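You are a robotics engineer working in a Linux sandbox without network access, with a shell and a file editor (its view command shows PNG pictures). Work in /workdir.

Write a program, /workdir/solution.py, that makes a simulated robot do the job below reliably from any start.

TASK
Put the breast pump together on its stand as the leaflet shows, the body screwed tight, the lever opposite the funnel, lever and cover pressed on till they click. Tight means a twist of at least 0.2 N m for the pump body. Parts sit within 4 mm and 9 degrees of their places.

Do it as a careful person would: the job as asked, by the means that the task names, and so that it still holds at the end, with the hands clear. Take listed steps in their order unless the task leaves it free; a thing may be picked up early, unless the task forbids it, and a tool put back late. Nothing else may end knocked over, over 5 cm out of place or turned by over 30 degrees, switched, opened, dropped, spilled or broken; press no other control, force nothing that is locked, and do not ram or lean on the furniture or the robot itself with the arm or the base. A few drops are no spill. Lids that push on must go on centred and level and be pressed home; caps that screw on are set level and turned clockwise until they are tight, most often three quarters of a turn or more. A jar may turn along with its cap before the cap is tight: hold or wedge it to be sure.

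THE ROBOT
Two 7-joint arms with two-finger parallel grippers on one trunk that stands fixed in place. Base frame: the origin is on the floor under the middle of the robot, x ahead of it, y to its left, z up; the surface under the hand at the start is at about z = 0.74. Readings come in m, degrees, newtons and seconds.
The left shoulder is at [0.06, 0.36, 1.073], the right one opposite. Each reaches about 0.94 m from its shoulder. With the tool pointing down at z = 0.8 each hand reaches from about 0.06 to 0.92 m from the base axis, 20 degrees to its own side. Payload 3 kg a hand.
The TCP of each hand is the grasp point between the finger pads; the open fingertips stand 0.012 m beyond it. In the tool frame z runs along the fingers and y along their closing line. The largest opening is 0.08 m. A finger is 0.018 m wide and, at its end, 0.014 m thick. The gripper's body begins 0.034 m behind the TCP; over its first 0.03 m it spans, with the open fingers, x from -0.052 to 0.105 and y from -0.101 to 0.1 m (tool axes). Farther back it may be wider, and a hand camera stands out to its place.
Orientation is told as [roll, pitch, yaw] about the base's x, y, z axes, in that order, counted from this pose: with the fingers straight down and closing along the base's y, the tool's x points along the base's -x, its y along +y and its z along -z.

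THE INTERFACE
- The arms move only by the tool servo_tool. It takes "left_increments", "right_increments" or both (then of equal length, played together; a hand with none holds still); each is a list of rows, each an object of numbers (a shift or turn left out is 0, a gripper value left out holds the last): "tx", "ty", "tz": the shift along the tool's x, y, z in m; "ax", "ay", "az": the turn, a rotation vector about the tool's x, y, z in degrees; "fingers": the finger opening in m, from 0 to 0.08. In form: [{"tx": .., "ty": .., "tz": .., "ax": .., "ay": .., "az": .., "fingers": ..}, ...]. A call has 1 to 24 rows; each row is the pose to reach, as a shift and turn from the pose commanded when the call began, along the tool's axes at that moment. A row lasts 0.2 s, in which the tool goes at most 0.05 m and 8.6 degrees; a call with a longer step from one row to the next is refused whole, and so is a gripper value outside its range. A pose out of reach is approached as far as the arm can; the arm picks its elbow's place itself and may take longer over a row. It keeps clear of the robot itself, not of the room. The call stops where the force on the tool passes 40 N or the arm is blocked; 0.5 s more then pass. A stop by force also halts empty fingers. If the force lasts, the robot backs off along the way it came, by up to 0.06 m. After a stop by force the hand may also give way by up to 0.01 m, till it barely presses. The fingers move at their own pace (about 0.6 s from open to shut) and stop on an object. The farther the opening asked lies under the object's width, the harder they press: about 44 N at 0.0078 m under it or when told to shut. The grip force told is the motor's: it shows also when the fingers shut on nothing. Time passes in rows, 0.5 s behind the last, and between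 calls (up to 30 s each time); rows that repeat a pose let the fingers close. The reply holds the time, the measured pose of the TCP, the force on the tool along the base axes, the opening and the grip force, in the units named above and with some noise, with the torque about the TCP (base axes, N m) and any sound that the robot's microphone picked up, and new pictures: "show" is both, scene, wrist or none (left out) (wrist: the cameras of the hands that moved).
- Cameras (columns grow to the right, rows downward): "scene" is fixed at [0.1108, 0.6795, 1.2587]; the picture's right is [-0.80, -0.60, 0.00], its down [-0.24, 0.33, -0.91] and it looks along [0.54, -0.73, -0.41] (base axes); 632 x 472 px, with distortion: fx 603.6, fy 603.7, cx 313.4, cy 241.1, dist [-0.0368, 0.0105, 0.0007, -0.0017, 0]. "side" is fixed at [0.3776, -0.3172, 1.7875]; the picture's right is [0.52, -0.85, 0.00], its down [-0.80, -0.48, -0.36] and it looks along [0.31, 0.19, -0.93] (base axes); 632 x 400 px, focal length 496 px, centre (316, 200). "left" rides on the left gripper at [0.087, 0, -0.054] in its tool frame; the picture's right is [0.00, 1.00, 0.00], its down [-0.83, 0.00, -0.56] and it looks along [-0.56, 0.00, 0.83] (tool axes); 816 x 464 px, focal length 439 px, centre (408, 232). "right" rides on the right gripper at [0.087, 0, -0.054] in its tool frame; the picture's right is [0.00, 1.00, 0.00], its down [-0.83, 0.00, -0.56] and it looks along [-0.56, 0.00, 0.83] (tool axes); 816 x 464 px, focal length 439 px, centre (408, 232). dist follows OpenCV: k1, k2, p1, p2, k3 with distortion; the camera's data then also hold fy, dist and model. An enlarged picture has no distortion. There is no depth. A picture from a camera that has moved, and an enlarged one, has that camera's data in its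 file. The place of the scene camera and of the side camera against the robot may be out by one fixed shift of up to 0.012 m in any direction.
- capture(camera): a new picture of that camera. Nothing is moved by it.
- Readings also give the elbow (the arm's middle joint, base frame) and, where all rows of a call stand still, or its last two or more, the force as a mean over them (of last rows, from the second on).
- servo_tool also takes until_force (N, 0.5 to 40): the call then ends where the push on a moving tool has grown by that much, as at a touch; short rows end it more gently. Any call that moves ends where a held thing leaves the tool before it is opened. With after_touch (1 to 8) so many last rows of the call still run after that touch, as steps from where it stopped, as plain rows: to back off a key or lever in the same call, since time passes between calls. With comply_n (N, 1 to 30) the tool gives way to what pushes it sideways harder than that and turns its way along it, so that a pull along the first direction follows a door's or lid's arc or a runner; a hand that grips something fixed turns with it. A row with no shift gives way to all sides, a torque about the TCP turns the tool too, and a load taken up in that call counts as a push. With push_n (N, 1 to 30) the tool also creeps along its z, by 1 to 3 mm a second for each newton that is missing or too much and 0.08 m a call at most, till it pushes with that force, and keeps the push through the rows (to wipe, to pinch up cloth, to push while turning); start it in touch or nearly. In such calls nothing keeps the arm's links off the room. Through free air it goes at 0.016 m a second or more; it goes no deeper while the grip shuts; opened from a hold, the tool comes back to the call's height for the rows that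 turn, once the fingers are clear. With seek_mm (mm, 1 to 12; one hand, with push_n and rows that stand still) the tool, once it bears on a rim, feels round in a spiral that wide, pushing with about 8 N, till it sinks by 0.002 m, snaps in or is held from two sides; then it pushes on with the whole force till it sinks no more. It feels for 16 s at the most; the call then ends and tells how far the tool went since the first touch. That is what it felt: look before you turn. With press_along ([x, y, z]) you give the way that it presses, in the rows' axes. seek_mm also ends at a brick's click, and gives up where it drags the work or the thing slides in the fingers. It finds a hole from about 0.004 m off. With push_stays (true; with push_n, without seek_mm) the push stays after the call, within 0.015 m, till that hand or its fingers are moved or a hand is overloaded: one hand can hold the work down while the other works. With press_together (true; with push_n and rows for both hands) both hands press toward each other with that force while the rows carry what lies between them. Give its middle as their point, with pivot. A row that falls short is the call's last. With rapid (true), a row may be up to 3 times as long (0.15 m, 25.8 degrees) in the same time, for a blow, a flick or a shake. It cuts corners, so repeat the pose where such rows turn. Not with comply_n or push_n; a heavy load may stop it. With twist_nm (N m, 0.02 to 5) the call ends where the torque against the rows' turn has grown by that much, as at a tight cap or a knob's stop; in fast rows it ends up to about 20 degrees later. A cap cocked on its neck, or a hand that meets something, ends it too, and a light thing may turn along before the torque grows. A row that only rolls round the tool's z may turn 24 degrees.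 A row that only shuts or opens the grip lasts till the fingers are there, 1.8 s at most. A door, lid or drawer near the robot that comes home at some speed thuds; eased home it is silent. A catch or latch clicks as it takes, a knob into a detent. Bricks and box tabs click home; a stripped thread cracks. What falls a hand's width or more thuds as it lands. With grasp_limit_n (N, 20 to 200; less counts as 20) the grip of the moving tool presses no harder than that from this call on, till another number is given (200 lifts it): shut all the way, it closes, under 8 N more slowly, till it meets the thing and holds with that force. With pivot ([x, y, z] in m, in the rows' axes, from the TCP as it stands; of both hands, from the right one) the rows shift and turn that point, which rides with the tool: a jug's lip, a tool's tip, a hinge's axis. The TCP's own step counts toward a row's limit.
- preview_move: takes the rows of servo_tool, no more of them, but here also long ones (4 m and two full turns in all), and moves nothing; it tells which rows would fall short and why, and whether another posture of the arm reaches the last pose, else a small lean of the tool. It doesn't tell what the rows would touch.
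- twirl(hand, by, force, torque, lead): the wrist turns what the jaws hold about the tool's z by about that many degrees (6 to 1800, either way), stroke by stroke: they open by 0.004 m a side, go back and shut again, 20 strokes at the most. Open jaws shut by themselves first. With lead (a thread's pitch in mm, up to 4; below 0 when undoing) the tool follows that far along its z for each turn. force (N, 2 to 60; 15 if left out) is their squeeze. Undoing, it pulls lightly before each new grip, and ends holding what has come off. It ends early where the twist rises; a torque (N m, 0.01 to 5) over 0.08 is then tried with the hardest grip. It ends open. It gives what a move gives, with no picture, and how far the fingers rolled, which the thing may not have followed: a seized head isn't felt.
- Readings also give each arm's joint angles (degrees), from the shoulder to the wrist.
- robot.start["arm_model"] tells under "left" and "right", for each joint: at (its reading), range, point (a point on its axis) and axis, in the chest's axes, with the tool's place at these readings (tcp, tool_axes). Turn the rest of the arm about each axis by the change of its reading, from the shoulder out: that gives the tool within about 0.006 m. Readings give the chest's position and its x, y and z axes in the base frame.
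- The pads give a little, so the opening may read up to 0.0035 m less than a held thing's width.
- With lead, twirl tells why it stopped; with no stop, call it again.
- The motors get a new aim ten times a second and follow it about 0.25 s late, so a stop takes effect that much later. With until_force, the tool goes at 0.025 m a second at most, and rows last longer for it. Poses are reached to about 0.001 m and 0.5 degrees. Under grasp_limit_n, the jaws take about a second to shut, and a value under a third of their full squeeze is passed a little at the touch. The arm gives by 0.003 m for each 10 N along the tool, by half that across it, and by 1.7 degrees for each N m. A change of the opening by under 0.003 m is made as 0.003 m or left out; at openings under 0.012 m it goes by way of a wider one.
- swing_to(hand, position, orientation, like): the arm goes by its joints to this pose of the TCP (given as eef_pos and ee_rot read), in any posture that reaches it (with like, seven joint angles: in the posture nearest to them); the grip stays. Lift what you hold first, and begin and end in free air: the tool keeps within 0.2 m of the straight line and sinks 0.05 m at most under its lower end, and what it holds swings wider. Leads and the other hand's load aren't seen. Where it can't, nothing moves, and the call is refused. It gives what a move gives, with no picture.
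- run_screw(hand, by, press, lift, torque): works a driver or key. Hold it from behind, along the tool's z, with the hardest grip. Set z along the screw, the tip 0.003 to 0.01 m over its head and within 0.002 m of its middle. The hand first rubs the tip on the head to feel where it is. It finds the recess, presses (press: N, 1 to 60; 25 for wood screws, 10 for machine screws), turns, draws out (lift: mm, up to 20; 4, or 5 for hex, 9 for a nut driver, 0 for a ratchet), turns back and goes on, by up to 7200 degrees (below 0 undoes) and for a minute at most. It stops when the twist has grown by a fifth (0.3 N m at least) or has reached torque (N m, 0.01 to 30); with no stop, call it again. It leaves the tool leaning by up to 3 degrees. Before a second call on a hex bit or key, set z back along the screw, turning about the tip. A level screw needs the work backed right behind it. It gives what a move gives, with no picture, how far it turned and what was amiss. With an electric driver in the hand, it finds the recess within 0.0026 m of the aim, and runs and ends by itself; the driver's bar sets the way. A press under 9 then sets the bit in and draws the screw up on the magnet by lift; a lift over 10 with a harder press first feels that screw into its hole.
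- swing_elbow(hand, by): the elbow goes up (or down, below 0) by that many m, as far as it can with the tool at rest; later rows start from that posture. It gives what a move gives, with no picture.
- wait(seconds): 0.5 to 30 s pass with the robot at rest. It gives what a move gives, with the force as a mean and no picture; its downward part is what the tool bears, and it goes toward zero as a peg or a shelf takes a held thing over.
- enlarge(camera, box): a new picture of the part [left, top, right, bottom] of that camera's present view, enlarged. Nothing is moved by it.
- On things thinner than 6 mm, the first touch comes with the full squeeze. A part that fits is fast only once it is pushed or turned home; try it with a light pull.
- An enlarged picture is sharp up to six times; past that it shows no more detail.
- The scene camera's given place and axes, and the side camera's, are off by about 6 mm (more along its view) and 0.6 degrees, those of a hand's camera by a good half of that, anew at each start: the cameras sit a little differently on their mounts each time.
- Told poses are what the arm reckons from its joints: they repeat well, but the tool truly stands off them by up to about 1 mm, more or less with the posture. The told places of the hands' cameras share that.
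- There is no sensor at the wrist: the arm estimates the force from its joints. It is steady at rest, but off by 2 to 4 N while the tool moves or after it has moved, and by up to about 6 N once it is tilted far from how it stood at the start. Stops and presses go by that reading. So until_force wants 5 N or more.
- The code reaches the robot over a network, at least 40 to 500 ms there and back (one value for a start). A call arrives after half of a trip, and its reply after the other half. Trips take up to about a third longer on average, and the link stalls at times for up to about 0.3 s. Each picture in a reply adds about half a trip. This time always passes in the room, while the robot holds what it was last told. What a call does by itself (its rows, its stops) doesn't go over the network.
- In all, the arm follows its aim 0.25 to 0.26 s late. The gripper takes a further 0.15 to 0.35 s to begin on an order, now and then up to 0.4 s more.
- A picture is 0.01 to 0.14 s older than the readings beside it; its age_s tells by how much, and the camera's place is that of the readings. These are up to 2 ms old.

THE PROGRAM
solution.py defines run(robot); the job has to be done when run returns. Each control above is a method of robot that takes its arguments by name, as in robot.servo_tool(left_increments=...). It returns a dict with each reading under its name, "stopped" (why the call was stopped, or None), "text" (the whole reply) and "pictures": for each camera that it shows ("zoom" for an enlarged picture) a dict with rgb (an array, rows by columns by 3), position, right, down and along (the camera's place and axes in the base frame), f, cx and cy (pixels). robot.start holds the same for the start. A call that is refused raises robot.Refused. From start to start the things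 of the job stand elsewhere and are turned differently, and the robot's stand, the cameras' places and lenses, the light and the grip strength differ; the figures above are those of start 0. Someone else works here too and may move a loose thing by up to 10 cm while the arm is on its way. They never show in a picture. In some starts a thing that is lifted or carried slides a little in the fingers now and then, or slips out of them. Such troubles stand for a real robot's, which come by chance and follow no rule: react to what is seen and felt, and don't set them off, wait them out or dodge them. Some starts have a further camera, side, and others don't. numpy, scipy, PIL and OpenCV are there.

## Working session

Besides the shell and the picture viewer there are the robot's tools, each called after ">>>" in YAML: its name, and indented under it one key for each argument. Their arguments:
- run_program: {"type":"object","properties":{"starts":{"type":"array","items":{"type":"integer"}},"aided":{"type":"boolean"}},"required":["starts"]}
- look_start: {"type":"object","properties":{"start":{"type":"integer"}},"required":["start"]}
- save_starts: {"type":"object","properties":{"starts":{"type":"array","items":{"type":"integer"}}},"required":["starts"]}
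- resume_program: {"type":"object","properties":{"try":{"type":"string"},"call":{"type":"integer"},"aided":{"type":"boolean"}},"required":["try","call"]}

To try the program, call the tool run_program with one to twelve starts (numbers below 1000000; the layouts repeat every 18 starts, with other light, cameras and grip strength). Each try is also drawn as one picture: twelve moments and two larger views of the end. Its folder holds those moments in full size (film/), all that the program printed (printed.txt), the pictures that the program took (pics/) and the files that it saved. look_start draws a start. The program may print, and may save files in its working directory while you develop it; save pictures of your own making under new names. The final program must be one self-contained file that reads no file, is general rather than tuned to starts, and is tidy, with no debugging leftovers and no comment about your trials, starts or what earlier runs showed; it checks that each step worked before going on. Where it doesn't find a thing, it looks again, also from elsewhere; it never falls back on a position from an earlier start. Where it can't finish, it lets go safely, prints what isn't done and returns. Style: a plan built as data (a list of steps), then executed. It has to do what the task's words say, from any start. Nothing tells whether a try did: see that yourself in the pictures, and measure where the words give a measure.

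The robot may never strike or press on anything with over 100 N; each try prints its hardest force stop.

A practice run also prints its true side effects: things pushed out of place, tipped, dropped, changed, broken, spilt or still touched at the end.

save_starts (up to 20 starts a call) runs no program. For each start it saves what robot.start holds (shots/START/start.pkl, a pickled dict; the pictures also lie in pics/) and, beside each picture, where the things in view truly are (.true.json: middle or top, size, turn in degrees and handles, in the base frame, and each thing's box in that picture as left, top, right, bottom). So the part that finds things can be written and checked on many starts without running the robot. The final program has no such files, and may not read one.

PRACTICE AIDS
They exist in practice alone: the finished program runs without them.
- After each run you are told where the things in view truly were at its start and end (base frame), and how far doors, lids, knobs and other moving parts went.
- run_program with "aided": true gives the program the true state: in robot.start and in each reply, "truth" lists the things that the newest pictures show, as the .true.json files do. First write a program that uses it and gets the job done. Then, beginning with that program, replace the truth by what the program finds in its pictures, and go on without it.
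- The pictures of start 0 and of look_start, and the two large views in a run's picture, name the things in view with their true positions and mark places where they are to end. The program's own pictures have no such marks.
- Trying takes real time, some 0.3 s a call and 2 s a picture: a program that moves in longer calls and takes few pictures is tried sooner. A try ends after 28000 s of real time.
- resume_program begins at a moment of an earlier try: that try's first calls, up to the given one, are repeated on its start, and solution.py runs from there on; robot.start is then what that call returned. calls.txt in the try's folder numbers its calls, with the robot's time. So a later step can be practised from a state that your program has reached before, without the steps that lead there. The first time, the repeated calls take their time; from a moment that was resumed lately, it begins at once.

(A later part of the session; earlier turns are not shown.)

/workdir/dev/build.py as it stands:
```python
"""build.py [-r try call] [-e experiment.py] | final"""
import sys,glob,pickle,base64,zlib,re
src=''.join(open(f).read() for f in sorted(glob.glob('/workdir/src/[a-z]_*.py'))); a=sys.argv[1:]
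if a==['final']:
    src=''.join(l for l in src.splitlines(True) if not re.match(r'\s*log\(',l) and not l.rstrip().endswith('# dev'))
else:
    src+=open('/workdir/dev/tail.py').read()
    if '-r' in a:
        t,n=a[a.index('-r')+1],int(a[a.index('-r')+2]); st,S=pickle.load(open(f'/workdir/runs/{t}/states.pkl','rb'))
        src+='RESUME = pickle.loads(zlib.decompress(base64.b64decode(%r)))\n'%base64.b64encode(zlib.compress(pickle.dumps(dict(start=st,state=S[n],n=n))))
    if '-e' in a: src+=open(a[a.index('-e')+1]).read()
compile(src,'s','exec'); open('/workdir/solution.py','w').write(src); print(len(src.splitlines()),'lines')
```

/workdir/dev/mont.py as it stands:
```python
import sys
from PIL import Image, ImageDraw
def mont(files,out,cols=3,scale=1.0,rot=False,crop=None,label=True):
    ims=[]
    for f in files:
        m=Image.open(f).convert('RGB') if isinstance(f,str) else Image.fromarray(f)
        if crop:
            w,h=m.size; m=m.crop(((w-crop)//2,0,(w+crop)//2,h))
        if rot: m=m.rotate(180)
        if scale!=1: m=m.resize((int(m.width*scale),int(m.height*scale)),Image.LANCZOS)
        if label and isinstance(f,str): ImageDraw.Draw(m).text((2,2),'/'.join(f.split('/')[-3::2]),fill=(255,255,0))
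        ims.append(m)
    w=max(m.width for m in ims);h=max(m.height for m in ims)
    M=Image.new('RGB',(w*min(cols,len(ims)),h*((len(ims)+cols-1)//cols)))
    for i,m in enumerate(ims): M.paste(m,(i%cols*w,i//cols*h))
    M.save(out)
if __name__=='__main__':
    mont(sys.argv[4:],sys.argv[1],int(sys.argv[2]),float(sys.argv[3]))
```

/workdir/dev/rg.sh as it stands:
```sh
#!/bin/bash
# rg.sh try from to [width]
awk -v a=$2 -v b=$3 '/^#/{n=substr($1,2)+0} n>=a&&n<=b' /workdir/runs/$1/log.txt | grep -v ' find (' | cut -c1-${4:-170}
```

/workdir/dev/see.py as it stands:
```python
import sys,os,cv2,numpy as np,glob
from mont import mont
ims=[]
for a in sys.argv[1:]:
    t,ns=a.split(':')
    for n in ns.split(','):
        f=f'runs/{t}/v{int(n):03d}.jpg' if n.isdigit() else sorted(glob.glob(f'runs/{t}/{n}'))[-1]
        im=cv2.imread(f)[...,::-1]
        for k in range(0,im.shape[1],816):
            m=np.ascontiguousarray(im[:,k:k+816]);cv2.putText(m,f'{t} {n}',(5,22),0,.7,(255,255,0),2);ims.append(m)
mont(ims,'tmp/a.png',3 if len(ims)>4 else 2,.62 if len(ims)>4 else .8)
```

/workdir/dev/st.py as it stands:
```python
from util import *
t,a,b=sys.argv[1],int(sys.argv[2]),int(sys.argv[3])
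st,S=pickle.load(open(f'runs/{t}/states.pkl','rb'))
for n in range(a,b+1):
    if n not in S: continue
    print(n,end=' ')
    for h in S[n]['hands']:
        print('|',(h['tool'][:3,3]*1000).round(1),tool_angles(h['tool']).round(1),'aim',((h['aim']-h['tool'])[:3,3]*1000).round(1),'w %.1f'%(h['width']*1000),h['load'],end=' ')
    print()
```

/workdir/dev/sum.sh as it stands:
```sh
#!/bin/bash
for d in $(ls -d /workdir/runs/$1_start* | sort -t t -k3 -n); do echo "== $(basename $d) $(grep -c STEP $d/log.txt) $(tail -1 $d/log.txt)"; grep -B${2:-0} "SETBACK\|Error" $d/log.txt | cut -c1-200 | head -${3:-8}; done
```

```bash
cd /workdir && (python3 dev/dry.py 'range(0,18,2)' > tmp/d0.txt 2>&1 & sleep 5; python3 dev/dry.py 'range(1,18,2)' > tmp/d1.txt 2>&1; wait); cat tmp/d0.txt tmp/d1.txt | sort -n | cut -c1-220; python3 dev/build.py
```

```text
0 ok [0.44 -0.04] sta:l1 bot:l0 val:r2 bod:r5 m screw:r0@90 face:l5@440 dia:r1 ste:r0 lev:r9 m fun:l1 cus:l2 cov:l2 50s
1 ok [0.45 -0.12] sta:l0 bot:l0 val:l1 bod:r8 m screw:r0@90 face:l5@425 dia:l0 ste:l0 lev:r9 m fun:l1 cus:l2 cov:l1 51s
2 ok [0.49 0.1] bot:l0 val:l0 bod:l5 m screw:r0@135 face:l3@40 dia:l0 ste:r0 lev:l10 m fun:l1 cus:l1 cov:l1 40s
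3 ok [0.57 -0.13] sta:l0 bot:r0 val:r0 bod:l5 m screw:l0@240 face:l4@170 dia:l2 ste:r2 lev:r10 m fun:l1 cus:l2 cov:l2 45s
4 ok [0.61 0.12] sta:l0 bot:r1 val:l1 bod:l8 m screw:r0@90 face:l6@200 dia:r0 ste:l0 lev:r9 m fun:l2 cus:l3 cov:l1 49s
5 ok [0.41 -0.01] sta:l1 bot:r0 val:l1 bod:r6 m screw:r0@150 face:l6@55 dia:l1 ste:l0 lev:r10 m fun:l1 cus:l1 cov:l1 45s
6 ok [0.5 -0.12] sta:l0 bot:l0 val:l1 bod:l0 screw:l0@225 face:l5@185 dia:l0 ste:l1 lev:r9 m fun:l1 cus:l2 cov:l1 38s
7 ok [0.5 -0.13] sta:l0 bot:r0 val:l1 bod:l6 m screw:r0@90 face:l4@185 dia:l1 ste:l0 lev:r11 m fun:l1 cus:l2 cov:l1 40s
8 ok [0.48 0.05] bot:l1 val:r0 bod:l5 m screw:r0@90 face:l4@55 dia:r0 ste:r1 lev:r10 m fun:l1 cus:l1 cov:l2 46s
9 ok [0.45 -0.02] sta:r1 bot:r2 val:l0 bod:l12 m screw:r0@150 face:l5@55 dia:l0 ste:r1 lev:l10 m fun:l1 cus:l1 cov:l1 48s
10 ok [0.59 0.07] sta:l0 bot:l0 val:l0 bod:l6 m screw:l0@225 face:l4@40 dia:r0 ste:r0 lev:r13 m fun:l1 cus:l2 cov:l2 39s
11 ok [0.52 0.11] sta:l0 bot:r0 val:l1 bod:l6 m screw:r0@135 face:l3@40 dia:l1 ste:r1 lev:r10 m fun:l0 cus:l1 cov:l1 38s
12 ok [0.62 0.09] sta:l0 bot:l0 val:l0 bod:r7 m screw:r0@105 face:l6@200 dia:l0 ste:r1 lev:r11 m fun:l2 cus:l2 cov:l1 47s
13 ok [0.39 0] sta:l1 bot:l1 val:l1 bod:l6 m screw:r0@105 face:l6@55 dia:l1 ste:r1 lev:r10 m fun:l1 cus:l2 cov:l1 42s
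14 ok [0.58 -0.15] sta:r1 bot:r0 val:l2 bod:r6 m screw:l0@240 face:l5@440 dia:r0 ste:l1 lev:r11 m fun:l1 cus:l2 cov:l1 49s
15 ok [0.65 -0.04] sta:r0 bot:r0 val:l0 bod:l6 m screw:l0@240 face:l5@200 dia:r0 ste:r0 lev:r11 m fun:l1 cus:l1 cov:l1 45s
16 ok [0.39 0.03] sta:r1 bot:r0 val:r1 bod:l8 m screw:r0@105 face:l4@55 dia:r1 ste:r0 lev:r10 m fun:l1 cus:l1 cov:l2 50s
17 ok [0.45 -0.14] sta:l0 bot:l0 val:l0 bod:l7 m screw:r0@105 face:l4@410 dia:l1 ste:l1 lev:r9 m fun:l1 cus:l1 cov:l1 39s
2249 lines
```

>>> run_program:
  starts: [100,101,102,103,104,105,106,107,108,109,113,117]

```text
start 100: the program ran to its end; ended at 897 s after 618 calls; force stops 0; side effects: none; picture: runs/049_start100/film.png
truly, at the start (base frame, m): pump stand middle [0.601, 0.091, 0.763], turned -91.0 degrees; collecting bottle middle [0.5, -0.166, 0.787], turned -172.0 degrees; pump valve middle [0.516, -0.043, 0.752], turned 58.0 degrees; pump diaphragm middle [0.615, -0.066, 0.752], turned -117.0 degrees; pump stem middle [0.638, -0.225, 0.763], turned 29.0 degrees; pump funnel middle [0.751, 0.355, 0.769], turned 90.0 degrees; funnel cushion middle [0.762, 0.271, 0.762], turned -154.0 degrees; pump body middle [0.764, 0.087, 0.76], turned -154.0 degrees; pump lever middle [0.721, -0.213, 0.76], turned -167.0 degrees; funnel cover middle [0.417, 0.173, 0.752], turned 3.0 degrees; funnel block middle [0.61, 0.275, 0.751], turned -90.0 degrees; lever post middle [0.747, -0.283, 0.787], turned -61.0 degrees
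truly, at the end (base frame, m): pump stand middle [0.588, 0.071, 0.763], turned -91.0 degrees; collecting bottle middle [0.589, 0.071, 0.799], turned -159.0 degrees; pump valve middle [0.589, 0.071, 0.846], turned 61.0 degrees; pump diaphragm middle [0.588, 0.071, 0.909], turned -119.0 degrees; pump stem middle [0.588, 0.071, 0.924], turned 86.0 degrees; pump funnel middle [0.636, 0.112, 0.909], turned 115.0 degrees; funnel cushion middle [0.64, 0.116, 0.913], turned -128.0 degrees; pump body middle [0.602, 0.083, 0.873], turned -139.0 degrees; pump lever middle [0.573, 0.058, 0.878], turned -139.0 degrees; funnel cover middle [0.657, 0.13, 0.931], turned -79.0 degrees
Setback: the left hand didn't get hold of a part
The pump is put together.

start 101: the program ran to its end; ended at 848 s after 573 calls; force stops 1, the hardest at 40 N; side effects: none; picture: runs/049_start101/film.png
truly, at the start (base frame, m): pump stand middle [0.738, 0.095, 0.763], turned 86.0 degrees; collecting bottle middle [0.733, -0.019, 0.787], turned 59.0 degrees; pump valve middle [0.571, 0.258, 0.752], turned -47.0 degrees; pump diaphragm middle [0.465, -0.04, 0.752], turned -20.0 degrees; pump stem middle [0.664, -0.253, 0.763], turned -74.0 degrees; pump funnel middle [0.751, 0.252, 0.769], turned -34.0 degrees; funnel cushion middle [0.565, -0.048, 0.762], turned 46.0 degrees; pump body middle [0.899, 0.395, 0.76], turned 115.0 degrees; pump lever middle [0.853, -0.254, 0.761], turned -42.0 degrees; funnel cover middle [0.707, 0.496, 0.752], turned 141.0 degrees; lever post middle [0.74, -0.22, 0.787], turned -90.0 degrees; funnel block middle [0.66, 0.325, 0.751], turned -90.0 degrees; leaflet middle [0.99, 0.079, 0.873], turned -94.0 degrees
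truly, at the end (base frame, m): pump stand middle [0.518, 0.109, 0.763], turned 56.0 degrees; collecting bottle middle [0.517, 0.108, 0.799], turned 64.0 degrees; pump valve middle [0.517, 0.108, 0.846], turned -52.0 degrees; pump diaphragm middle [0.517, 0.108, 0.909], turned 21.0 degrees; pump stem middle [0.516, 0.108, 0.924], turned -82.0 degrees; pump funnel middle [0.566, 0.148, 0.909], turned -4.0 degrees; funnel cushion middle [0.57, 0.151, 0.913], turned 116.0 degrees; pump body middle [0.531, 0.12, 0.873], turned -141.0 degrees; pump lever middle [0.501, 0.096, 0.878], turned -142.0 degrees; funnel cover middle [0.587, 0.166, 0.931], turned 128.0 degrees
The pump is put together.

start 102: the program ran to its end; ended at 1138 s after 609 calls; force stops 0; side effects: none; picture: runs/049_start102/film.png
truly, at the start (base frame, m): pump stand middle [0.681, 0.137, 0.763], turned 168.0 degrees; collecting bottle middle [0.686, -0.019, 0.787], turned -150.0 degrees; pump valve middle [0.697, 0.303, 0.752], turned -52.0 degrees; pump diaphragm middle [0.53, -0.052, 0.752], turned 70.0 degrees; pump stem middle [0.607, -0.216, 0.763], turned 88.0 degrees; pump funnel middle [0.442, 0.347, 0.769], turned -131.0 degrees; funnel cushion middle [0.769, 0.279, 0.762], turned 113.0 degrees; pump body middle [0.488, 0.041, 0.76], turned 9.0 degrees; pump lever middle [0.845, -0.143, 0.761], turned 178.0 degrees; funnel cover middle [0.621, 0.496, 0.752], turned 61.0 degrees; funnel block middle [0.61, 0.325, 0.751], turned -90.0 degrees; lever post middle [0.69, -0.22, 0.787], turned -90.0 degrees
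truly, at the end (base frame, m): pump stand middle [0.378, -0.129, 0.763], turned 122.0 degrees; collecting bottle middle [0.379, -0.129, 0.799], turned -38.0 degrees; pump valve middle [0.379, -0.129, 0.846], turned 16.0 degrees; pump diaphragm middle [0.379, -0.129, 0.909], turned 74.0 degrees; pump stem middle [0.379, -0.129, 0.924], turned 48.0 degrees; pump funnel middle [0.438, -0.107, 0.909], turned -159.0 degrees; funnel cushion middle [0.444, -0.105, 0.912], turned 92.0 degrees; pump body middle [0.396, -0.123, 0.873], turned -160.0 degrees; pump lever middle [0.36, -0.136, 0.878], turned -159.0 degrees; funnel cover middle [0.464, -0.097, 0.931], turned 33.0 degrees; funnel block middle [0.61, 0.325, 0.751], turned -90.0 degrees
Setback: the right hand didn't get hold of a part
The pump is put together.

start 103: the program ran to its end; ended at 1043 s after 677 calls; force stops 0; side effects: none; picture: runs/049_start103/film.png
truly, at the start (base frame, m): pump stand middle [0.673, 0.064, 0.763], turned -180.0 degrees; collecting bottle middle [0.544, -0.076, 0.787], turned 177.0 degrees; pump valve middle [0.636, 0.248, 0.752], turned 60.0 degrees; pump diaphragm middle [0.585, 0.182, 0.752], turned -89.0 degrees; pump stem middle [0.525, 0.081, 0.763], turned 100.0 degrees; pump funnel middle [0.816, 0.578, 0.769], turned 112.0 degrees; funnel cushion middle [0.439, 0.194, 0.762], turned 49.0 degrees; pump body middle [0.748, 0.273, 0.76], turned -11.0 degrees; pump lever middle [0.713, -0.171, 0.76], turned 4.0 degrees; funnel cover middle [0.759, 0.474, 0.752], turned -120.0 degrees; funnel block middle [0.61, 0.475, 0.751], turned -90.0 degrees; lever post middle [0.69, -0.07, 0.787], turned -90.0 degrees
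truly, at the end (base frame, m): pump stand middle [0.38, 0.001, 0.763], turned 157.0 degrees; collecting bottle middle [0.379, 0.001, 0.799], turned -17.0 degrees; pump valve middle [0.379, 0.002, 0.846], turned 134.0 degrees; pump diaphragm middle [0.38, 0.002, 0.909], turned -118.0 degrees; pump stem middle [0.38, 0.001, 0.924], turned 108.0 degrees; pump funnel middle [0.319, -0.018, 0.909], turned -25.0 degrees; funnel cushion middle [0.314, -0.019, 0.913], turned -81.0 degrees; pump body middle [0.362, -0.004, 0.873], turned 18.0 degrees; pump lever middle [0.399, 0.007, 0.878], turned 18.0 degrees; funnel cover middle [0.292, -0.026, 0.931], turned 104.0 degrees; funnel block middle [0.61, 0.475, 0.751], turned -90.0 degrees
Setback: the left hand didn't get hold of a part
Setback: the body has slipped out of the fingers
The pump is put together.

start 104: the program ran to its end; ended at 1948 s after 1111 calls; force stops 1, the hardest at 40 N; side effects: pump block was pushed out of place; pump lever is still touched; picture: runs/049_start104/film.png
truly, at the start (base frame, m): pump stand middle [0.748, -0.083, 0.763], turned 104.0 degrees; collecting bottle middle [0.58, -0.013, 0.787], turned -83.0 degrees; pump valve middle [0.792, 0.046, 0.752], turned -7.0 degrees; pump diaphragm middle [0.453, 0.004, 0.752], turned 3.0 degrees; pump stem middle [0.452, -0.138, 0.763], turned -9.0 degrees; pump funnel middle [0.455, 0.38, 0.769], turned 1.0 degrees; funnel cushion middle [0.412, 0.132, 0.762], turned -56.0 degrees; pump body middle [0.617, 0.114, 0.76], turned 30.0 degrees; pump lever middle [0.881, -0.258, 0.761], turned 166.0 degrees; funnel cover middle [0.758, 0.294, 0.752], turned -48.0 degrees; lever post middle [0.69, -0.27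, 0.787], turned -90.0 degrees; funnel block middle [0.61, 0.275, 0.751], turned -90.0 degrees; leaflet middle [0.95, 0.118, 0.873], turned -93.0 degrees
truly, at the end (base frame, m): pump stand middle [0.577, -0.15, 0.763], turned 126.0 degrees; collecting bottle middle [0.468, -0.01, 0.787], turned 104.0 degrees; pump valve middle [0.468, -0.009, 0.833], turned -142.0 degrees; pump diaphragm middle [0.468, -0.01, 0.896], turned -62.0 degrees; pump stem middle [0.468, -0.01, 0.911], turned -60.0 degrees; pump funnel middle [0.455, 0.38, 0.769], turned 1.0 degrees; funnel cushion middle [0.412, 0.132, 0.762], turned -56.0 degrees; pump body middle [0.484, -0.001, 0.86], turned -151.0 degrees; pump lever middle [0.45, -0.02, 0.867], turned -150.0 degrees; funnel cover middle [0.758, 0.294, 0.752], turned -48.0 degrees; funnel block middle [0.678, 0.236, 0.751], turned -77.0 degrees; lever post middle [0.69, -0.271, 0.787], turned -91.0 degrees; leaflet middle [0.95, 0.118, 0.873], turned -93.0 degrees
Setback: the left hand didn't get hold of a part
Setback: the pump isn't where it was
Setback: the right hand met something on its way to a part
Setback: the right hand met something on its way to a part
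Setback: the right hand met something on its way to a part
Setback: the right hand met something on its way to a part
Setback: the right hand met something on its way to a part
Setback: the right hand met something on its way to a part
Setback: the right hand met something on its way to a part
Setback: the pump isn't where it was
Not done: insert body, screw body, face body, insert diaphragm, insert stem, insert lever, insert funnel, insert cushion, insert cover, straighten cover

start 105: the program ran to its end; ended at 952 s after 560 calls; force stops 0; side effects: none; picture: runs/049_start105/film.png
truly, at the start (base frame, m): pump stand middle [0.687, -0.054, 0.763], turned -152.0 degrees; collecting bottle middle [0.5, -0.26, 0.787], turned 24.0 degrees; pump valve middle [0.506, -0.08, 0.752], turned 74.0 degrees; pump diaphragm middle [0.462, -0.014, 0.752], turned 25.0 degrees; pump stem middle [0.692, -0.179, 0.763], turned -75.0 degrees; pump funnel middle [0.488, 0.1, 0.769], turned 149.0 degrees; funnel cushion middle [0.71, 0.205, 0.762], turned -59.0 degrees; pump body middle [0.737, 0.095, 0.76], turned 101.0 degrees; pump lever middle [0.827, -0.339, 0.761], turned 137.0 degrees; funnel cover middle [0.773, 0.335, 0.752], turned -59.0 degrees; lever post middle [0.69, -0.32, 0.787], turned -90.0 degrees; funnel block middle [0.61, 0.225, 0.751], turned -90.0 degrees; leaflet middle [0.947, 0.022, 0.873], turned -91.0 degrees
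truly, at the end (base frame, m): pump stand middle [0.649, -0.041, 0.763], turned -145.0 degrees; collecting bottle middle [0.65, -0.04, 0.799], turned -164.0 degrees; pump valve middle [0.65, -0.04, 0.846], turned -98.0 degrees; pump diaphragm middle [0.649, -0.041, 0.909], turned -14.0 degrees; pump stem middle [0.649, -0.041, 0.924], turned -77.0 degrees; pump funnel middle [0.595, -0.069, 0.909], turned 129.0 degrees; funnel cushion middle [0.59, -0.072, 0.913], turned -148.0 degrees; pump body middle [0.634, -0.049, 0.873], turned 28.0 degrees; pump lever middle [0.668, -0.031, 0.878], turned 28.0 degrees; funnel cover middle [0.572, -0.083, 0.932], turned -163.0 degrees
The pump is put together.

start 106: the program ran to its end; ended at 847 s after 573 calls; force stops 0; side effects: none; picture: runs/049_start106/film.png
truly, at the start (base frame, m): pump stand middle [0.761, -0.072, 0.763], turned 145.0 degrees; collecting bottle middle [0.614, -0.285, 0.787], turned 13.0 degrees; pump valve middle [0.623, 0.033, 0.752], turned -104.0 degrees; pump diaphragm middle [0.487, -0.072, 0.752], turned -18.0 degrees; pump stem middle [0.604, -0.128, 0.763], turned -83.0 degrees; pump funnel middle [0.528, 0.09, 0.769], turned 100.0 degrees; funnel cushion middle [0.562, 0.191, 0.762], turned 152.0 degrees; pump body middle [0.861, 0.343, 0.76], turned 162.0 degrees; pump lever middle [0.742, -0.374, 0.761], turned -7.0 degrees; funnel cover middle [0.799, 0.095, 0.752], turned -49.0 degrees; funnel block middle [0.66, 0.275, 0.751], turned -90.0 degrees; lever post middle [0.74, -0.27, 0.787], turned -90.0 degrees; leaflet middle [1.001, 0.053, 0.873], turned -91.0 degrees
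truly, at the end (base frame, m): pump stand middle [0.399, 0.028, 0.763], turned 152.0 degrees; collecting bottle middle [0.4, 0.028, 0.799], turned 44.0 degrees; pump valve middle [0.4, 0.028, 0.846], turned -133.0 degrees; pump diaphragm middle [0.4, 0.027, 0.909], turned -25.0 degrees; pump stem middle [0.4, 0.027, 0.924], turned -41.0 degrees; pump funnel middle [0.436, 0.079, 0.909], turned 173.0 degrees; funnel cushion middle [0.439, 0.084, 0.913], turned -155.0 degrees; pump body middle [0.41, 0.043, 0.873], turned -125.0 degrees; pump lever middle [0.388, 0.011, 0.878], turned -125.0 degrees; funnel cover middle [0.451, 0.101, 0.932], turned -38.0 degrees
The pump is put together.

start 107: the program ran to its end; ended at 893 s after 607 calls; force stops 0; side effects: none; picture: runs/049_start107/film.png
truly, at the start (base frame, m): pump stand middle [0.629, 0.116, 0.763], turned 104.0 degrees; collecting bottle middle [0.64, -0.012, 0.787], turned 143.0 degrees; pump valve middle [0.506, 0.024, 0.752], turned 88.0 degrees; pump diaphragm middle [0.766, 0.0, 0.752], turned -116.0 degrees; pump stem middle [0.614, -0.104, 0.763], turned -114.0 degrees; pump funnel middle [0.513, 0.413, 0.769], turned -135.0 degrees; funnel cushion middle [0.626, 0.231, 0.762], turned 11.0 degrees; pump body middle [0.777, 0.271, 0.76], turned -41.0 degrees; pump lever middle [0.804, -0.127, 0.761], turned -95.0 degrees; funnel cover middle [0.783, 0.432, 0.752], turned -159.0 degrees; funnel block middle [0.61, 0.375, 0.751], turned -90.0 degrees; lever post middle [0.69, -0.17, 0.787], turned -90.0 degrees; leaflet middle [0.945, 0.225, 0.873], turned -89.0 degrees
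truly, at the end (base frame, m): pump stand middle [0.443, -0.13, 0.763], turned 51.0 degrees; collecting bottle middle [0.443, -0.129, 0.799], turned 110.0 degrees; pump valve middle [0.443, -0.129, 0.846], turned 65.0 degrees; pump diaphragm middle [0.442, -0.129, 0.909], turned -165.0 degrees; pump stem middle [0.443, -0.129, 0.924], turned -128.0 degrees; pump funnel middle [0.381, -0.137, 0.909], turned 90.0 degrees; funnel cushion middle [0.375, -0.138, 0.913], turned -112.0 degrees; pump body middle [0.425, -0.131, 0.873], turned 8.0 degrees; pump lever middle [0.463, -0.127, 0.878], turned 7.0 degrees; funnel cover middle [0.354, -0.141, 0.932], turned 82.0 degrees; funnel block middle [0.61, 0.375, 0.751], turned -90.0 degrees
The pump is put together.

start 108: the program ran to its end; ended at 817 s after 562 calls; force stops 0; side effects: none; picture: runs/049_start108/film.png
truly, at the start (base frame, m): pump stand middle [0.569, -0.15, 0.763], turned 167.0 degrees; collecting bottle middle [0.724, 0.051, 0.787], turned 54.0 degrees; pump valve middle [0.85, -0.23, 0.752], turned 178.0 degrees; pump diaphragm middle [0.608, -0.032, 0.752], turned 180.0 degrees; pump stem middle [0.672, -0.267, 0.763], turned -176.0 degrees; pump funnel middle [0.78, 0.315, 0.769], turned -69.0 degrees; funnel cushion middle [0.727, 0.204, 0.762], turned 60.0 degrees; pump body middle [0.748, -0.177, 0.76], turned -119.0 degrees; pump lever middle [0.849, -0.37, 0.761], turned -96.0 degrees; funnel cover middle [0.508, 0.129, 0.752], turned -120.0 degrees; lever post middle [0.69, -0.37, 0.787], turned -90.0 degrees; funnel block middle [0.61, 0.175, 0.751], turned -90.0 degrees
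truly, at the end (base frame, m): pump stand middle [0.439, -0.037, 0.763], turned 136.0 degrees; collecting bottle middle [0.438, -0.037, 0.799], turned 8.0 degrees; pump valve middle [0.438, -0.037, 0.846], turned -103.0 degrees; pump diaphragm middle [0.439, -0.036, 0.909], turned -141.0 degrees; pump stem middle [0.438, -0.036, 0.924], turned -149.0 degrees; pump funnel middle [0.379, -0.058, 0.909], turned 161.0 degrees; funnel cushion middle [0.374, -0.06, 0.913], turned -20.0 degrees; pump body middle [0.421, -0.043, 0.873], turned 20.0 degrees; pump lever middle [0.458, -0.031, 0.878], turned 18.0 degrees; funnel cover middle [0.353, -0.067, 0.931], turned 147.0 degrees
The pump is put together.

start 109: the program ran to its end; ended at 3298 s after 2004 calls; force stops 1, the hardest at 40 N; side effects: none; picture: runs/049_start109/film.png
truly, at the start (base frame, m): pump stand middle [0.657, 0.159, 0.763], turned -88.0 degrees; collecting bottle middle [0.507, 0.123, 0.787], turned -21.0 degrees; pump valve middle [0.807, 0.15, 0.752], turned 40.0 degrees; pump diaphragm middle [0.655, 0.036, 0.752], turned -60.0 degrees; pump stem middle [0.555, 0.003, 0.763], turned 177.0 degrees; pump funnel middle [0.529, 0.221, 0.769], turned -48.0 degrees; funnel cushion middle [0.419, 0.23, 0.762], turned 173.0 degrees; pump body middle [0.782, -0.023, 0.76], turned -94.0 degrees; pump lever middle [0.711, -0.214, 0.764], turned 139.0 degrees; funnel cover middle [0.75, 0.463, 0.752], turned 76.0 degrees; lever post middle [0.646, -0.173, 0.787], turned -52.0 degrees; funnel block middle [0.61, 0.375, 0.751], turned -90.0 degrees
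truly, at the end (base frame, m): pump stand middle [0.401, -0.05, 0.763], turned -144.0 degrees; collecting bottle middle [0.401, -0.051, 0.799], turned -22.0 degrees; pump valve middle [0.402, -0.051, 0.846], turned -44.0 degrees; pump diaphragm middle [0.401, -0.05, 0.909], turned 43.0 degrees; pump stem middle [0.402, -0.05, 0.924], turned -176.0 degrees; pump funnel middle [0.59, 0.044, 0.769], turned -49.0 degrees; funnel cushion middle [0.419, 0.23, 0.762], turned 173.0 degrees; pump body middle [0.386, -0.061, 0.873], turned 34.0 degrees; pump lever middle [0.419, -0.039, 0.878], turned 34.0 degrees; funnel cover middle [0.75, 0.463, 0.752], turned 76.0 degrees; funnel block middle [0.61, 0.375, 0.751], turned -90.0 degrees
Setback: the stand has slipped out of the fingers
Setback: the bottle has slipped out of the fingers
Setback: the diaphragm has slipped out of the fingers
Setback: the funnel has slipped out of the fingers
Setback: no good hold on the funnel was found
Setback: no good hold on the funnel was found
Setback: no good hold on the funnel was found
Setback: no good hold on the funnel was found
Setback: no good hold on the funnel was found
Setback: no good hold on the funnel was found
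Setback: the funnel has slipped out of the fingers
Not done: insert funnel, insert cushion, insert cover, straighten cover

start 113: the program ran to its end; ended at 1077 s after 561 calls; force stops 0; side effects: none; picture: runs/049_start113/film.png
truly, at the start (base frame, m): pump stand middle [0.651, 0.118, 0.763], turned -178.0 degrees; collecting bottle middle [0.637, -0.085, 0.787], turned 168.0 degrees; pump valve middle [0.547, -0.072, 0.752], turned 38.0 degrees; pump diaphragm middle [0.768, 0.045, 0.752], turned 73.0 degrees; pump stem middle [0.516, -0.207, 0.763], turned 116.0 degrees; pump funnel middle [0.488, 0.334, 0.769], turned 124.0 degrees; funnel cushion middle [0.768, 0.123, 0.762], turned -79.0 degrees; pump body middle [0.522, 0.122, 0.76], turned 119.0 degrees; pump lever middle [0.809, -0.236, 0.761], turned -42.0 degrees; funnel cover middle [0.667, 0.482, 0.752], turned 62.0 degrees; funnel block middle [0.61, 0.325, 0.751], turned -90.0 degrees; lever post middle [0.69, -0.22, 0.787], turned -90.0 degrees; leaflet middle [0.94, 0.108, 0.873], turned -84.0 degrees
truly, at the end (base frame, m): pump stand middle [0.388, -0.021, 0.763], turned 144.0 degrees; collecting bottle middle [0.389, -0.021, 0.799], turned -37.0 degrees; pump valve middle [0.389, -0.02, 0.846], turned 142.0 degrees; pump diaphragm middle [0.388, -0.021, 0.909], turned 97.0 degrees; pump stem middle [0.388, -0.021, 0.924], turned 124.0 degrees; pump funnel middle [0.451, -0.014, 0.909], turned 105.0 degrees; funnel cushion middle [0.456, -0.013, 0.913], turned -117.0 degrees; pump body middle [0.407, -0.019, 0.873], turned -174.0 degrees; pump lever middle [0.368, -0.023, 0.878], turned -174.0 degrees; funnel cover middle [0.478, -0.011, 0.932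], turned 18.0 degrees; funnel block middle [0.61, 0.325, 0.751], turned -90.0 degrees
The pump is put together.

start 117: the program ran to its end; ended at 1380 s after 773 calls; force stops 0; side effects: none; picture: runs/049_start117/film.png
truly, at the start (base frame, m): pump stand middle [0.732, -0.067, 0.763], turned 179.0 degrees; collecting bottle middle [0.884, -0.283, 0.787], turned -29.0 degrees; pump valve middle [0.668, 0.1, 0.752], turned 164.0 degrees; pump diaphragm middle [0.585, 0.185, 0.752], turned -40.0 degrees; pump stem middle [0.608, 0.024, 0.763], turned -20.0 degrees; pump funnel middle [0.791, 0.318, 0.769], turned 30.0 degrees; funnel cushion middle [0.478, 0.167, 0.762], turned 96.0 degrees; pump body middle [0.938, 0.34, 0.76], turned 163.0 degrees; pump lever middle [0.588, -0.198, 0.761], turned 110.0 degrees; funnel cover middle [0.745, 0.159, 0.752], turned 175.0 degrees; funnel block middle [0.66, 0.325, 0.751], turned -90.0 degrees; lever post middle [0.74, -0.22, 0.787], turned -90.0 degrees
truly, at the end (base frame, m): pump stand middle [0.451, -0.02, 0.763], turned -159.0 degrees; collecting bottle middle [0.45, -0.021, 0.799], turned -25.0 degrees; pump valve middle [0.45, -0.021, 0.846], turned 44.0 degrees; pump diaphragm middle [0.451, -0.021, 0.909], turned -87.0 degrees; pump stem middle [0.452, -0.021, 0.924], turned 10.0 degrees; pump funnel middle [0.39, -0.036, 0.909], turned -76.0 degrees; funnel cushion middle [0.384, -0.038, 0.912], turned -10.0 degrees; pump body middle [0.433, -0.025, 0.873], turned 14.0 degrees; pump lever middle [0.471, -0.016, 0.878], turned 14.0 degrees; funnel cover middle [0.362, -0.043, 0.931], turned 97.0 degrees
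Setback: the stand has slipped out of the fingers
Setback: the cushion caught on its way in
Setback: the cover has slipped out of the fingers
Setback: the cover can't be lined up
The pump is put together.
```

```bash
cd /workdir && dev/sum.sh 049 3 24 | grep -v " find (" | cut -c1-190
```

```text
== 049_start100 14 #618 897s END real 1.51e+03 cpu 183
#60 91s fetch bottle left 0.242 0.037 [0 0 92] [-0 -0 -1] (0.0867 0.105)
#66 101s inspect 0.801 [500.1 -166.6 786.6] v066.jpg
#69 106s grip 0 37 [-0.06 0.17 0.03] 23.7
#70 108s SETBACK the left hand didn't get hold of a part
== 049_start101 13 #573 848s END real 1.41e+03 cpu 155
== 049_start102 14 #609 1138s END real 1.63e+03 cpu 164
#356 652s fetch stem right 1.41 0.012 [0 -0 37.5] [-0 0 -1] (0.165 0.651)
#362 666s inspect 0.813 [606.5 -215.7 763] v362.jpg
#365 672s grip 0 12 [-0.04 0.15 0.45] 27.8
#366 674s SETBACK the right hand didn't get hold of a part
== 049_start103 15 #677 1043s END real 1.52e+03 cpu 190
#97 135s fetch valve left 0.591 0.016 [-0 0 27] [0 -0 -1] (0.387 0.389)
#101 139s inspect 0.857 [636.2 248.3 752.1] v101.jpg
#104 144s grip 0 16 [-0.56 -0.01 0.27] 21.6
#105 145s SETBACK the left hand didn't get hold of a part
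--
#189 274s hand over 0.728 [-0.71 -0.71 -0]
#189 274s meeting 8.45 [0.56 0.19 0.86] [-9.2 40.3 9.2 106 53.3 92.6 31] [40.9 28.7 7.2 111.1 12.1 13.7 -159.5]
#190 277s TEXT swing_to stopped (left hand): the held thing left the tool; the commanded pose is now the measured one
#191 279s SETBACK the body has slipped out of the fingers
== 049_start104 18 #1111 1947s END real 2.99e+03 cpu 703
#92 135s fetch valve left 1.67 0.016 [-1.3 1.7 28.2] [0.16 -0.21 -0.97] (0.237 0.153)
#96 140s inspect 0.841 [792.6 45.7 751.8] v096.jpg
#99 146s grip 0 16 [-0.16 -0.45 -0.16] 26.9
#100 147s SETBACK the left hand didn't get hold of a part
--
#527 836s pushed 1 [-0.9 1.9 0.4]
#531 841s watch right 0.268 [0.58 -0.31 1.06] [0 -20.7 89.9]
#535 843s lost 0.155 v535.jpg
#535 843s SETBACK the pump isn't where it was
--
#613 979s fetch body right 7.83 0.018 [-7 26.1 9] [0.26 -0.97 -0] (0.201 0.0802)
#617 1013s inspect 0.62 [692.8 -141 761.4] v617.jpg
#619 1017s TEXT servo_tool stopped in row 8 (right hand): the force on the tool changed by as much as was asked; the commanded pose now lies on the row's line, as far along as the tool got
#619 1017s SETBACK the right hand met something on its way to a part
--
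#707 1191s meeting 8.17 [0.52 0.2 0.86] [-6.7 32.1 6.8 116.5 51.7 85.2 28.6] [45.4 28 4.7 108.6 3.5 23.9 -161.7]
#714 1204s in hand 0.445 [0.58 -0.29 -0.56] [0.11 -0.01 -0.2] v714.jpg
#716 1209s TEXT servo_tool stopped in row 7 (right hand): the force on the tool changed by as much as was asked; the commanded pose now lies on the row's line, as far along as the tool got
#716 1209s SETBACK the right hand met something on its way to a part
--
#722 1215s meeting 8.17 [0.52 0.2 0.86] [-6.7 31.9 6.8 116.7 51.7 85.3 28.5] [45.4 28 4.7 108.7 3.6 23.9 -161.6]
#730 1229s in hand 0.438 [-0.16 0.29 -0.03] [-0.82 0.39 -0.14] v730.jpg
#732 1234s TEXT servo_tool stopped in row 8 (right hand): the force on the tool changed by as much as was asked; the commanded pose now lies on the row's line, as far along as the tool got
#732 1234s SETBACK the right hand met something on its way to a part
== 049_start105 13 #560 952s END real 1.46e+03 cpu 115
== 049_start106 13 #573 847s END real 1.38e+03 cpu 131
== 049_start107 13 #607 893s END real 1.45e+03 cpu 142
== 049_start108 13 #562 817s END real 1.32e+03 cpu 116
== 049_start109 20 #2004 3298s END real 3.51e+03 cpu 610
#47 94s grip 63.9 64 [0.64 0.04 -0.18] 28.6
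#50 97s in hand 0.713 [-0.1 0.05 -0.04] [-0.28 -0.73 -0] v050.jpg
#51 99s TEXT swing_to stopped (left hand): the held thing left the tool; the commanded pose is now the measured one
#52 101s SETBACK the stand has slipped out of the fingers
--
#122 233s grip 33.7 37 [-0.39 0.06 -0.15] 28.5
#125 236s in hand 0.627 [0.1 0.3 1.6] [-0.77 0.21 0] v125.jpg
#126 239s TEXT servo_tool stopped in row 7 (left hand): the held thing left the tool; the commanded pose is now the measured one
#127 241s SETBACK the bottle has slipped out of the fingers
--
#450 831s inspect 0.751 [586.3 -188.6 751.8] v450.jpg
#453 837s grip 21.8 36.4 [0.05 0.73 -1.47] 28.9
#455 840s TEXT servo_tool stopped in row 3 (left hand): the held thing left the tool; the commanded pose is now the measured one
#456 842s SETBACK the diaphragm has slipped out of the fingers
--
#645 1170s hand over inf [-1 0 -0]
#645 1170s aside 12.2 [0.6 0.04 0.74]
#649 1178s TEXT servo_tool stopped in row 1 (left hand): the held thing left the tool; the commanded pose is now the measured one
#650 1180s SETBACK the funnel has slipped out of the fingers
--
#835 1467s hand over inf [-1 0 -0]
#835 1467s aside 12.1 [0.6 0.04 0.74]
#839 1475s push 3.07 0 give 0.0974 [0.7 1.3 3.1] 56.1
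#842 1479s SETBACK no good hold on the funnel was found
== 049_start113 13 #561 1077s END real 1.63e+03 cpu 133
== 049_start117 17 #773 1380s END real 2.12e+03 cpu 254
#44 86s inspect 0.705 [731.8 -66.7 764.2] v044.jpg
#47 93s grip 63.3 64 [0.16 -0.23 -0.02] 37.4
#49 96s TEXT servo_tool stopped in row 3 (right hand): the held thing left the tool; the commanded pose is now the measured one
#50 98s SETBACK the stand has slipped out of the fingers
--
#558 980s in hand 0.579 [1 -2.8 -2.2] [2.5 1.2 0] v558.jpg
#558 980s measure (0.636) pump [1.9 0.1 -0.3] [0.09 0.21 -0.31] 0.857 hold [-3.1 -0.2 2.1] v558.jpg
#558 980s seen [12.2 4.3 2.8]
#559 986s SETBACK the cushion caught on its way in
--
#599 1053s inspect 0.83 [744.9 159 752.1] v599.jpg
#602 1059s grip 16.6 18 [-0.07 0.16 0.17] 38.1
#604 1062s TEXT servo_tool stopped in row 3 (left hand): the held thing left the tool; the commanded pose is now the measured one
#605 1063s SETBACK the cover has slipped out of the fingers
--
#675 1191s in hand 0.695 [-0.21 0.92 0.03] [3.7 0.3 0] v675.jpg
#675 1191s measure (0.669) pump [0.18 0.15 0.55] [0.08 0.07 0.09] 0.447 hold [0.94 -0.21 0.03] v675.jpg
#675 1191s line up [0.43 0.02 -0.39] [-3.6 -0.4 0]
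#676 1193s SETBACK the cover can't be lined up
```

```bash
cd /workdir && dev/rg.sh 049_start104 486 540 200; python3 dev/st.py 049_start104 524 533 | cut -c1-200; rm -f tmp/a.png; ls runs/049_start104/v5* | head -20;  python3 dev/see.py 049_start104:511,518,521,535
```

```text
#487 775s inspect 0.817 [880.4 -257.9 760.4] v487.jpg
#490 780s grip 22.3 22.8 [0.43 -0.02 -0.16] 38.5
#493 783s in hand 0.708 [0.53 0.23 -0.52] [-0.33 0.41 0.04] v493.jpg
#493 783s hand over 4.82 [0.79 0.61 -0]
#493 783s meeting 8.35 [0.45 -0.16 0.92] [-2.2 14.7 3.3 131.3 55.2 87.7 -60.8] [48.1 19.7 4.8 120.5 2.2 19.8 -54.7]
#500 797s in hand 0.71 [-1.36 -0.28 0.44] [0.01 -0.36 0.2] v500.jpg
#503 802s grip 50 51 [0.48 0.53 0.36] 38.7
#508 806s in hand 0.752 [-0.69 -0.62 -0.64] [-0.27 0.36 -0.36] v508.jpg
#513 815s watch right 0.596 [0.54 -0.31 1.08] [0 -20.7 74.9]
#518 821s in hand 0.708 [0.42 0.18 -0.33] [0.74 -0.09 0.38] v518.jpg
#518 821s measure (0.685) pump [-0.08 0.12 0.42] [0.53 0.49 0.08] 0.0815 hold [0.59 0.13 0.18] v518.jpg
#518 821s line up [-1.1 -0.9 -11.6] [-0.09 -0.53 -0.15]
#521 823s in hand 0.726 [-0.03 0.04 0.12] [0.05 0.08 -0.02] v521.jpg
#521 823s measure (0.688) pump [-0.04 -0.08 0.19] [0.03 0.05 -0.07] 0.12 hold [0.11 -0.04 -0.24] v521.jpg
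#521 823s line up [-0.22 -0.19 -0.08] [-0.38 -0.26 -0.22]
#523 829s push 2.9 0 give 1.16 [-0.1 -1 2.9] 50
#524 831s push 4.95 1.2 give 2.96 [-1.8 -0.4 5] 50
#525 833s push 10.7 1.3 give 5.86 [-1.2 0.4 10.7] 50
#526 834s push 14.8 1.5 give 8.67 [-2.3 1.4 14.8] 50
#527 836s TEXT servo_tool heard: snap
#527 836s push 19 1.9 give 11.3 [-2.9 1.3 19] 50
#527 836s pushed 1 [-0.9 1.9 0.4]
#531 841s watch right 0.268 [0.58 -0.31 1.06] [0 -20.7 89.9]
#535 843s lost 0.155 v535.jpg
#535 843s SETBACK the pump isn't where it was
524 | [ 578.4 -149.2  917.4] [  0.4  -0.1 -62.1] aim [ 0.   0.3 -3. ] w 50.0 ['lever'] | [ 537.9 -307.5 1080.7] [ -0.1 -20.7  75.1] aim [-0.1 -0.2 -0.6] w 79.6 [] 
525 | [ 578.6 -149.5  917.3] [  0.4  -0.2 -62.1] aim [-0.2  0.6 -5.9] w 50.0 ['lever'] | [ 537.7 -307.5 1080.7] [ -0.1 -20.7  75.1] aim [ 0.1 -0.2 -0.6] w 79.6 [] 
526 | [ 578.8 -150.4  917.1] [  0.3  -0.3 -62.2] aim [-0.4  1.5 -8.7] w 50.0 ['lever'] | [ 537.6 -307.5 1080.7] [ -0.1 -20.7  75.1] aim [ 0.2 -0.2 -0.6] w 79.6 [] 
527 | [ 578.4 -150.5  916.7] [  0.3  -0.2 -62.1] aim [  0.    1.6 -11.3] w 50.0 ['lever'] | [ 537.4 -307.4 1080.8] [ -0.1 -20.7  75.1] aim [ 0.4 -0.3 -0.7] w 79.6 [] 
528 | [ 578.4 -150.6  917.3] [  0.2  -0.2 -62.1] aim [-0.   0.1 -0.6] w 50.0 [] | [ 537.9 -307.5 1080.5] [ -0.1 -20.7  75.1] aim [-0.1 -0.2 -0.4] w 79.6 [] 
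529 | [ 578.7 -150.5  916.7] [  0.2  -0.2 -62.1] aim [-0.3 -0.   0. ] w 73.8 [] | [ 538.  -307.6 1080.5] [ -0.1 -20.7  75.1] aim [-0.2 -0.1 -0.4] w 79.6 [] 
530 | [ 578.2 -150.2  936.7] [  0.3  -0.2 -62.1] aim [ 0.1 -0.3 -0. ] w 74.2 [] | [ 538.  -307.6 1080.5] [ -0.1 -20.7  75.1] aim [-0.2 -0.1 -0.4] w 79.6 [] 
531 | [ 578.1 -150.3  991.3] [  0.2  -0.2 -62.1] aim [-0.2 -0.2  0.4] w 74.2 [] | [ 538.2 -307.7 1080.5] [ -0.1 -20.7  75. ] aim [-0.4  0.  -0.4] w 79.6 [] 
532 | [ 578.1 -150.3  991.7] [  0.2  -0.2 -62.1] aim [-0.2 -0.2 -0. ] w 74.2 [] | [ 575.6 -312.6 1058. ] [  0.  -20.7  90. ] aim [ 0.  -0.2  0.4] w 79.6 [] 
533 | [ 577.7 -150.6  991.6] [  0.2  -0.2 -62.1] aim [0.2 0.1 0.1] w 74.2 [] | [ 575.4 -312.7 1058.3] [ -0.1 -20.7  89.8] aim [ 0.2 -0.1  0.1] w 79.6 [] 
runs/049_start104/v500.jpg
runs/049_start104/v508.jpg
runs/049_start104/v518.jpg
runs/049_start104/v521.jpg
runs/049_start104/v535.jpg[ WARN:0@0.028] global loadsave.cpp:275 findDecoder imread_('runs/049_start104/v511.jpg'): can't open/read file: check file path/integrity
Traceback (most recent call last):
  File "/workdir/dev/see.py", line 8, in <module>
    im=cv2.imread(f)[...,::-1]
       ~~~~~~~~~~~~~^^^^^^^^^^
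TypeError: 'NoneType' object is not subscriptable
```

```bash
cd /workdir && python3 dev/see.py 049_start104:508,521,535
```

```text
(no output)
```

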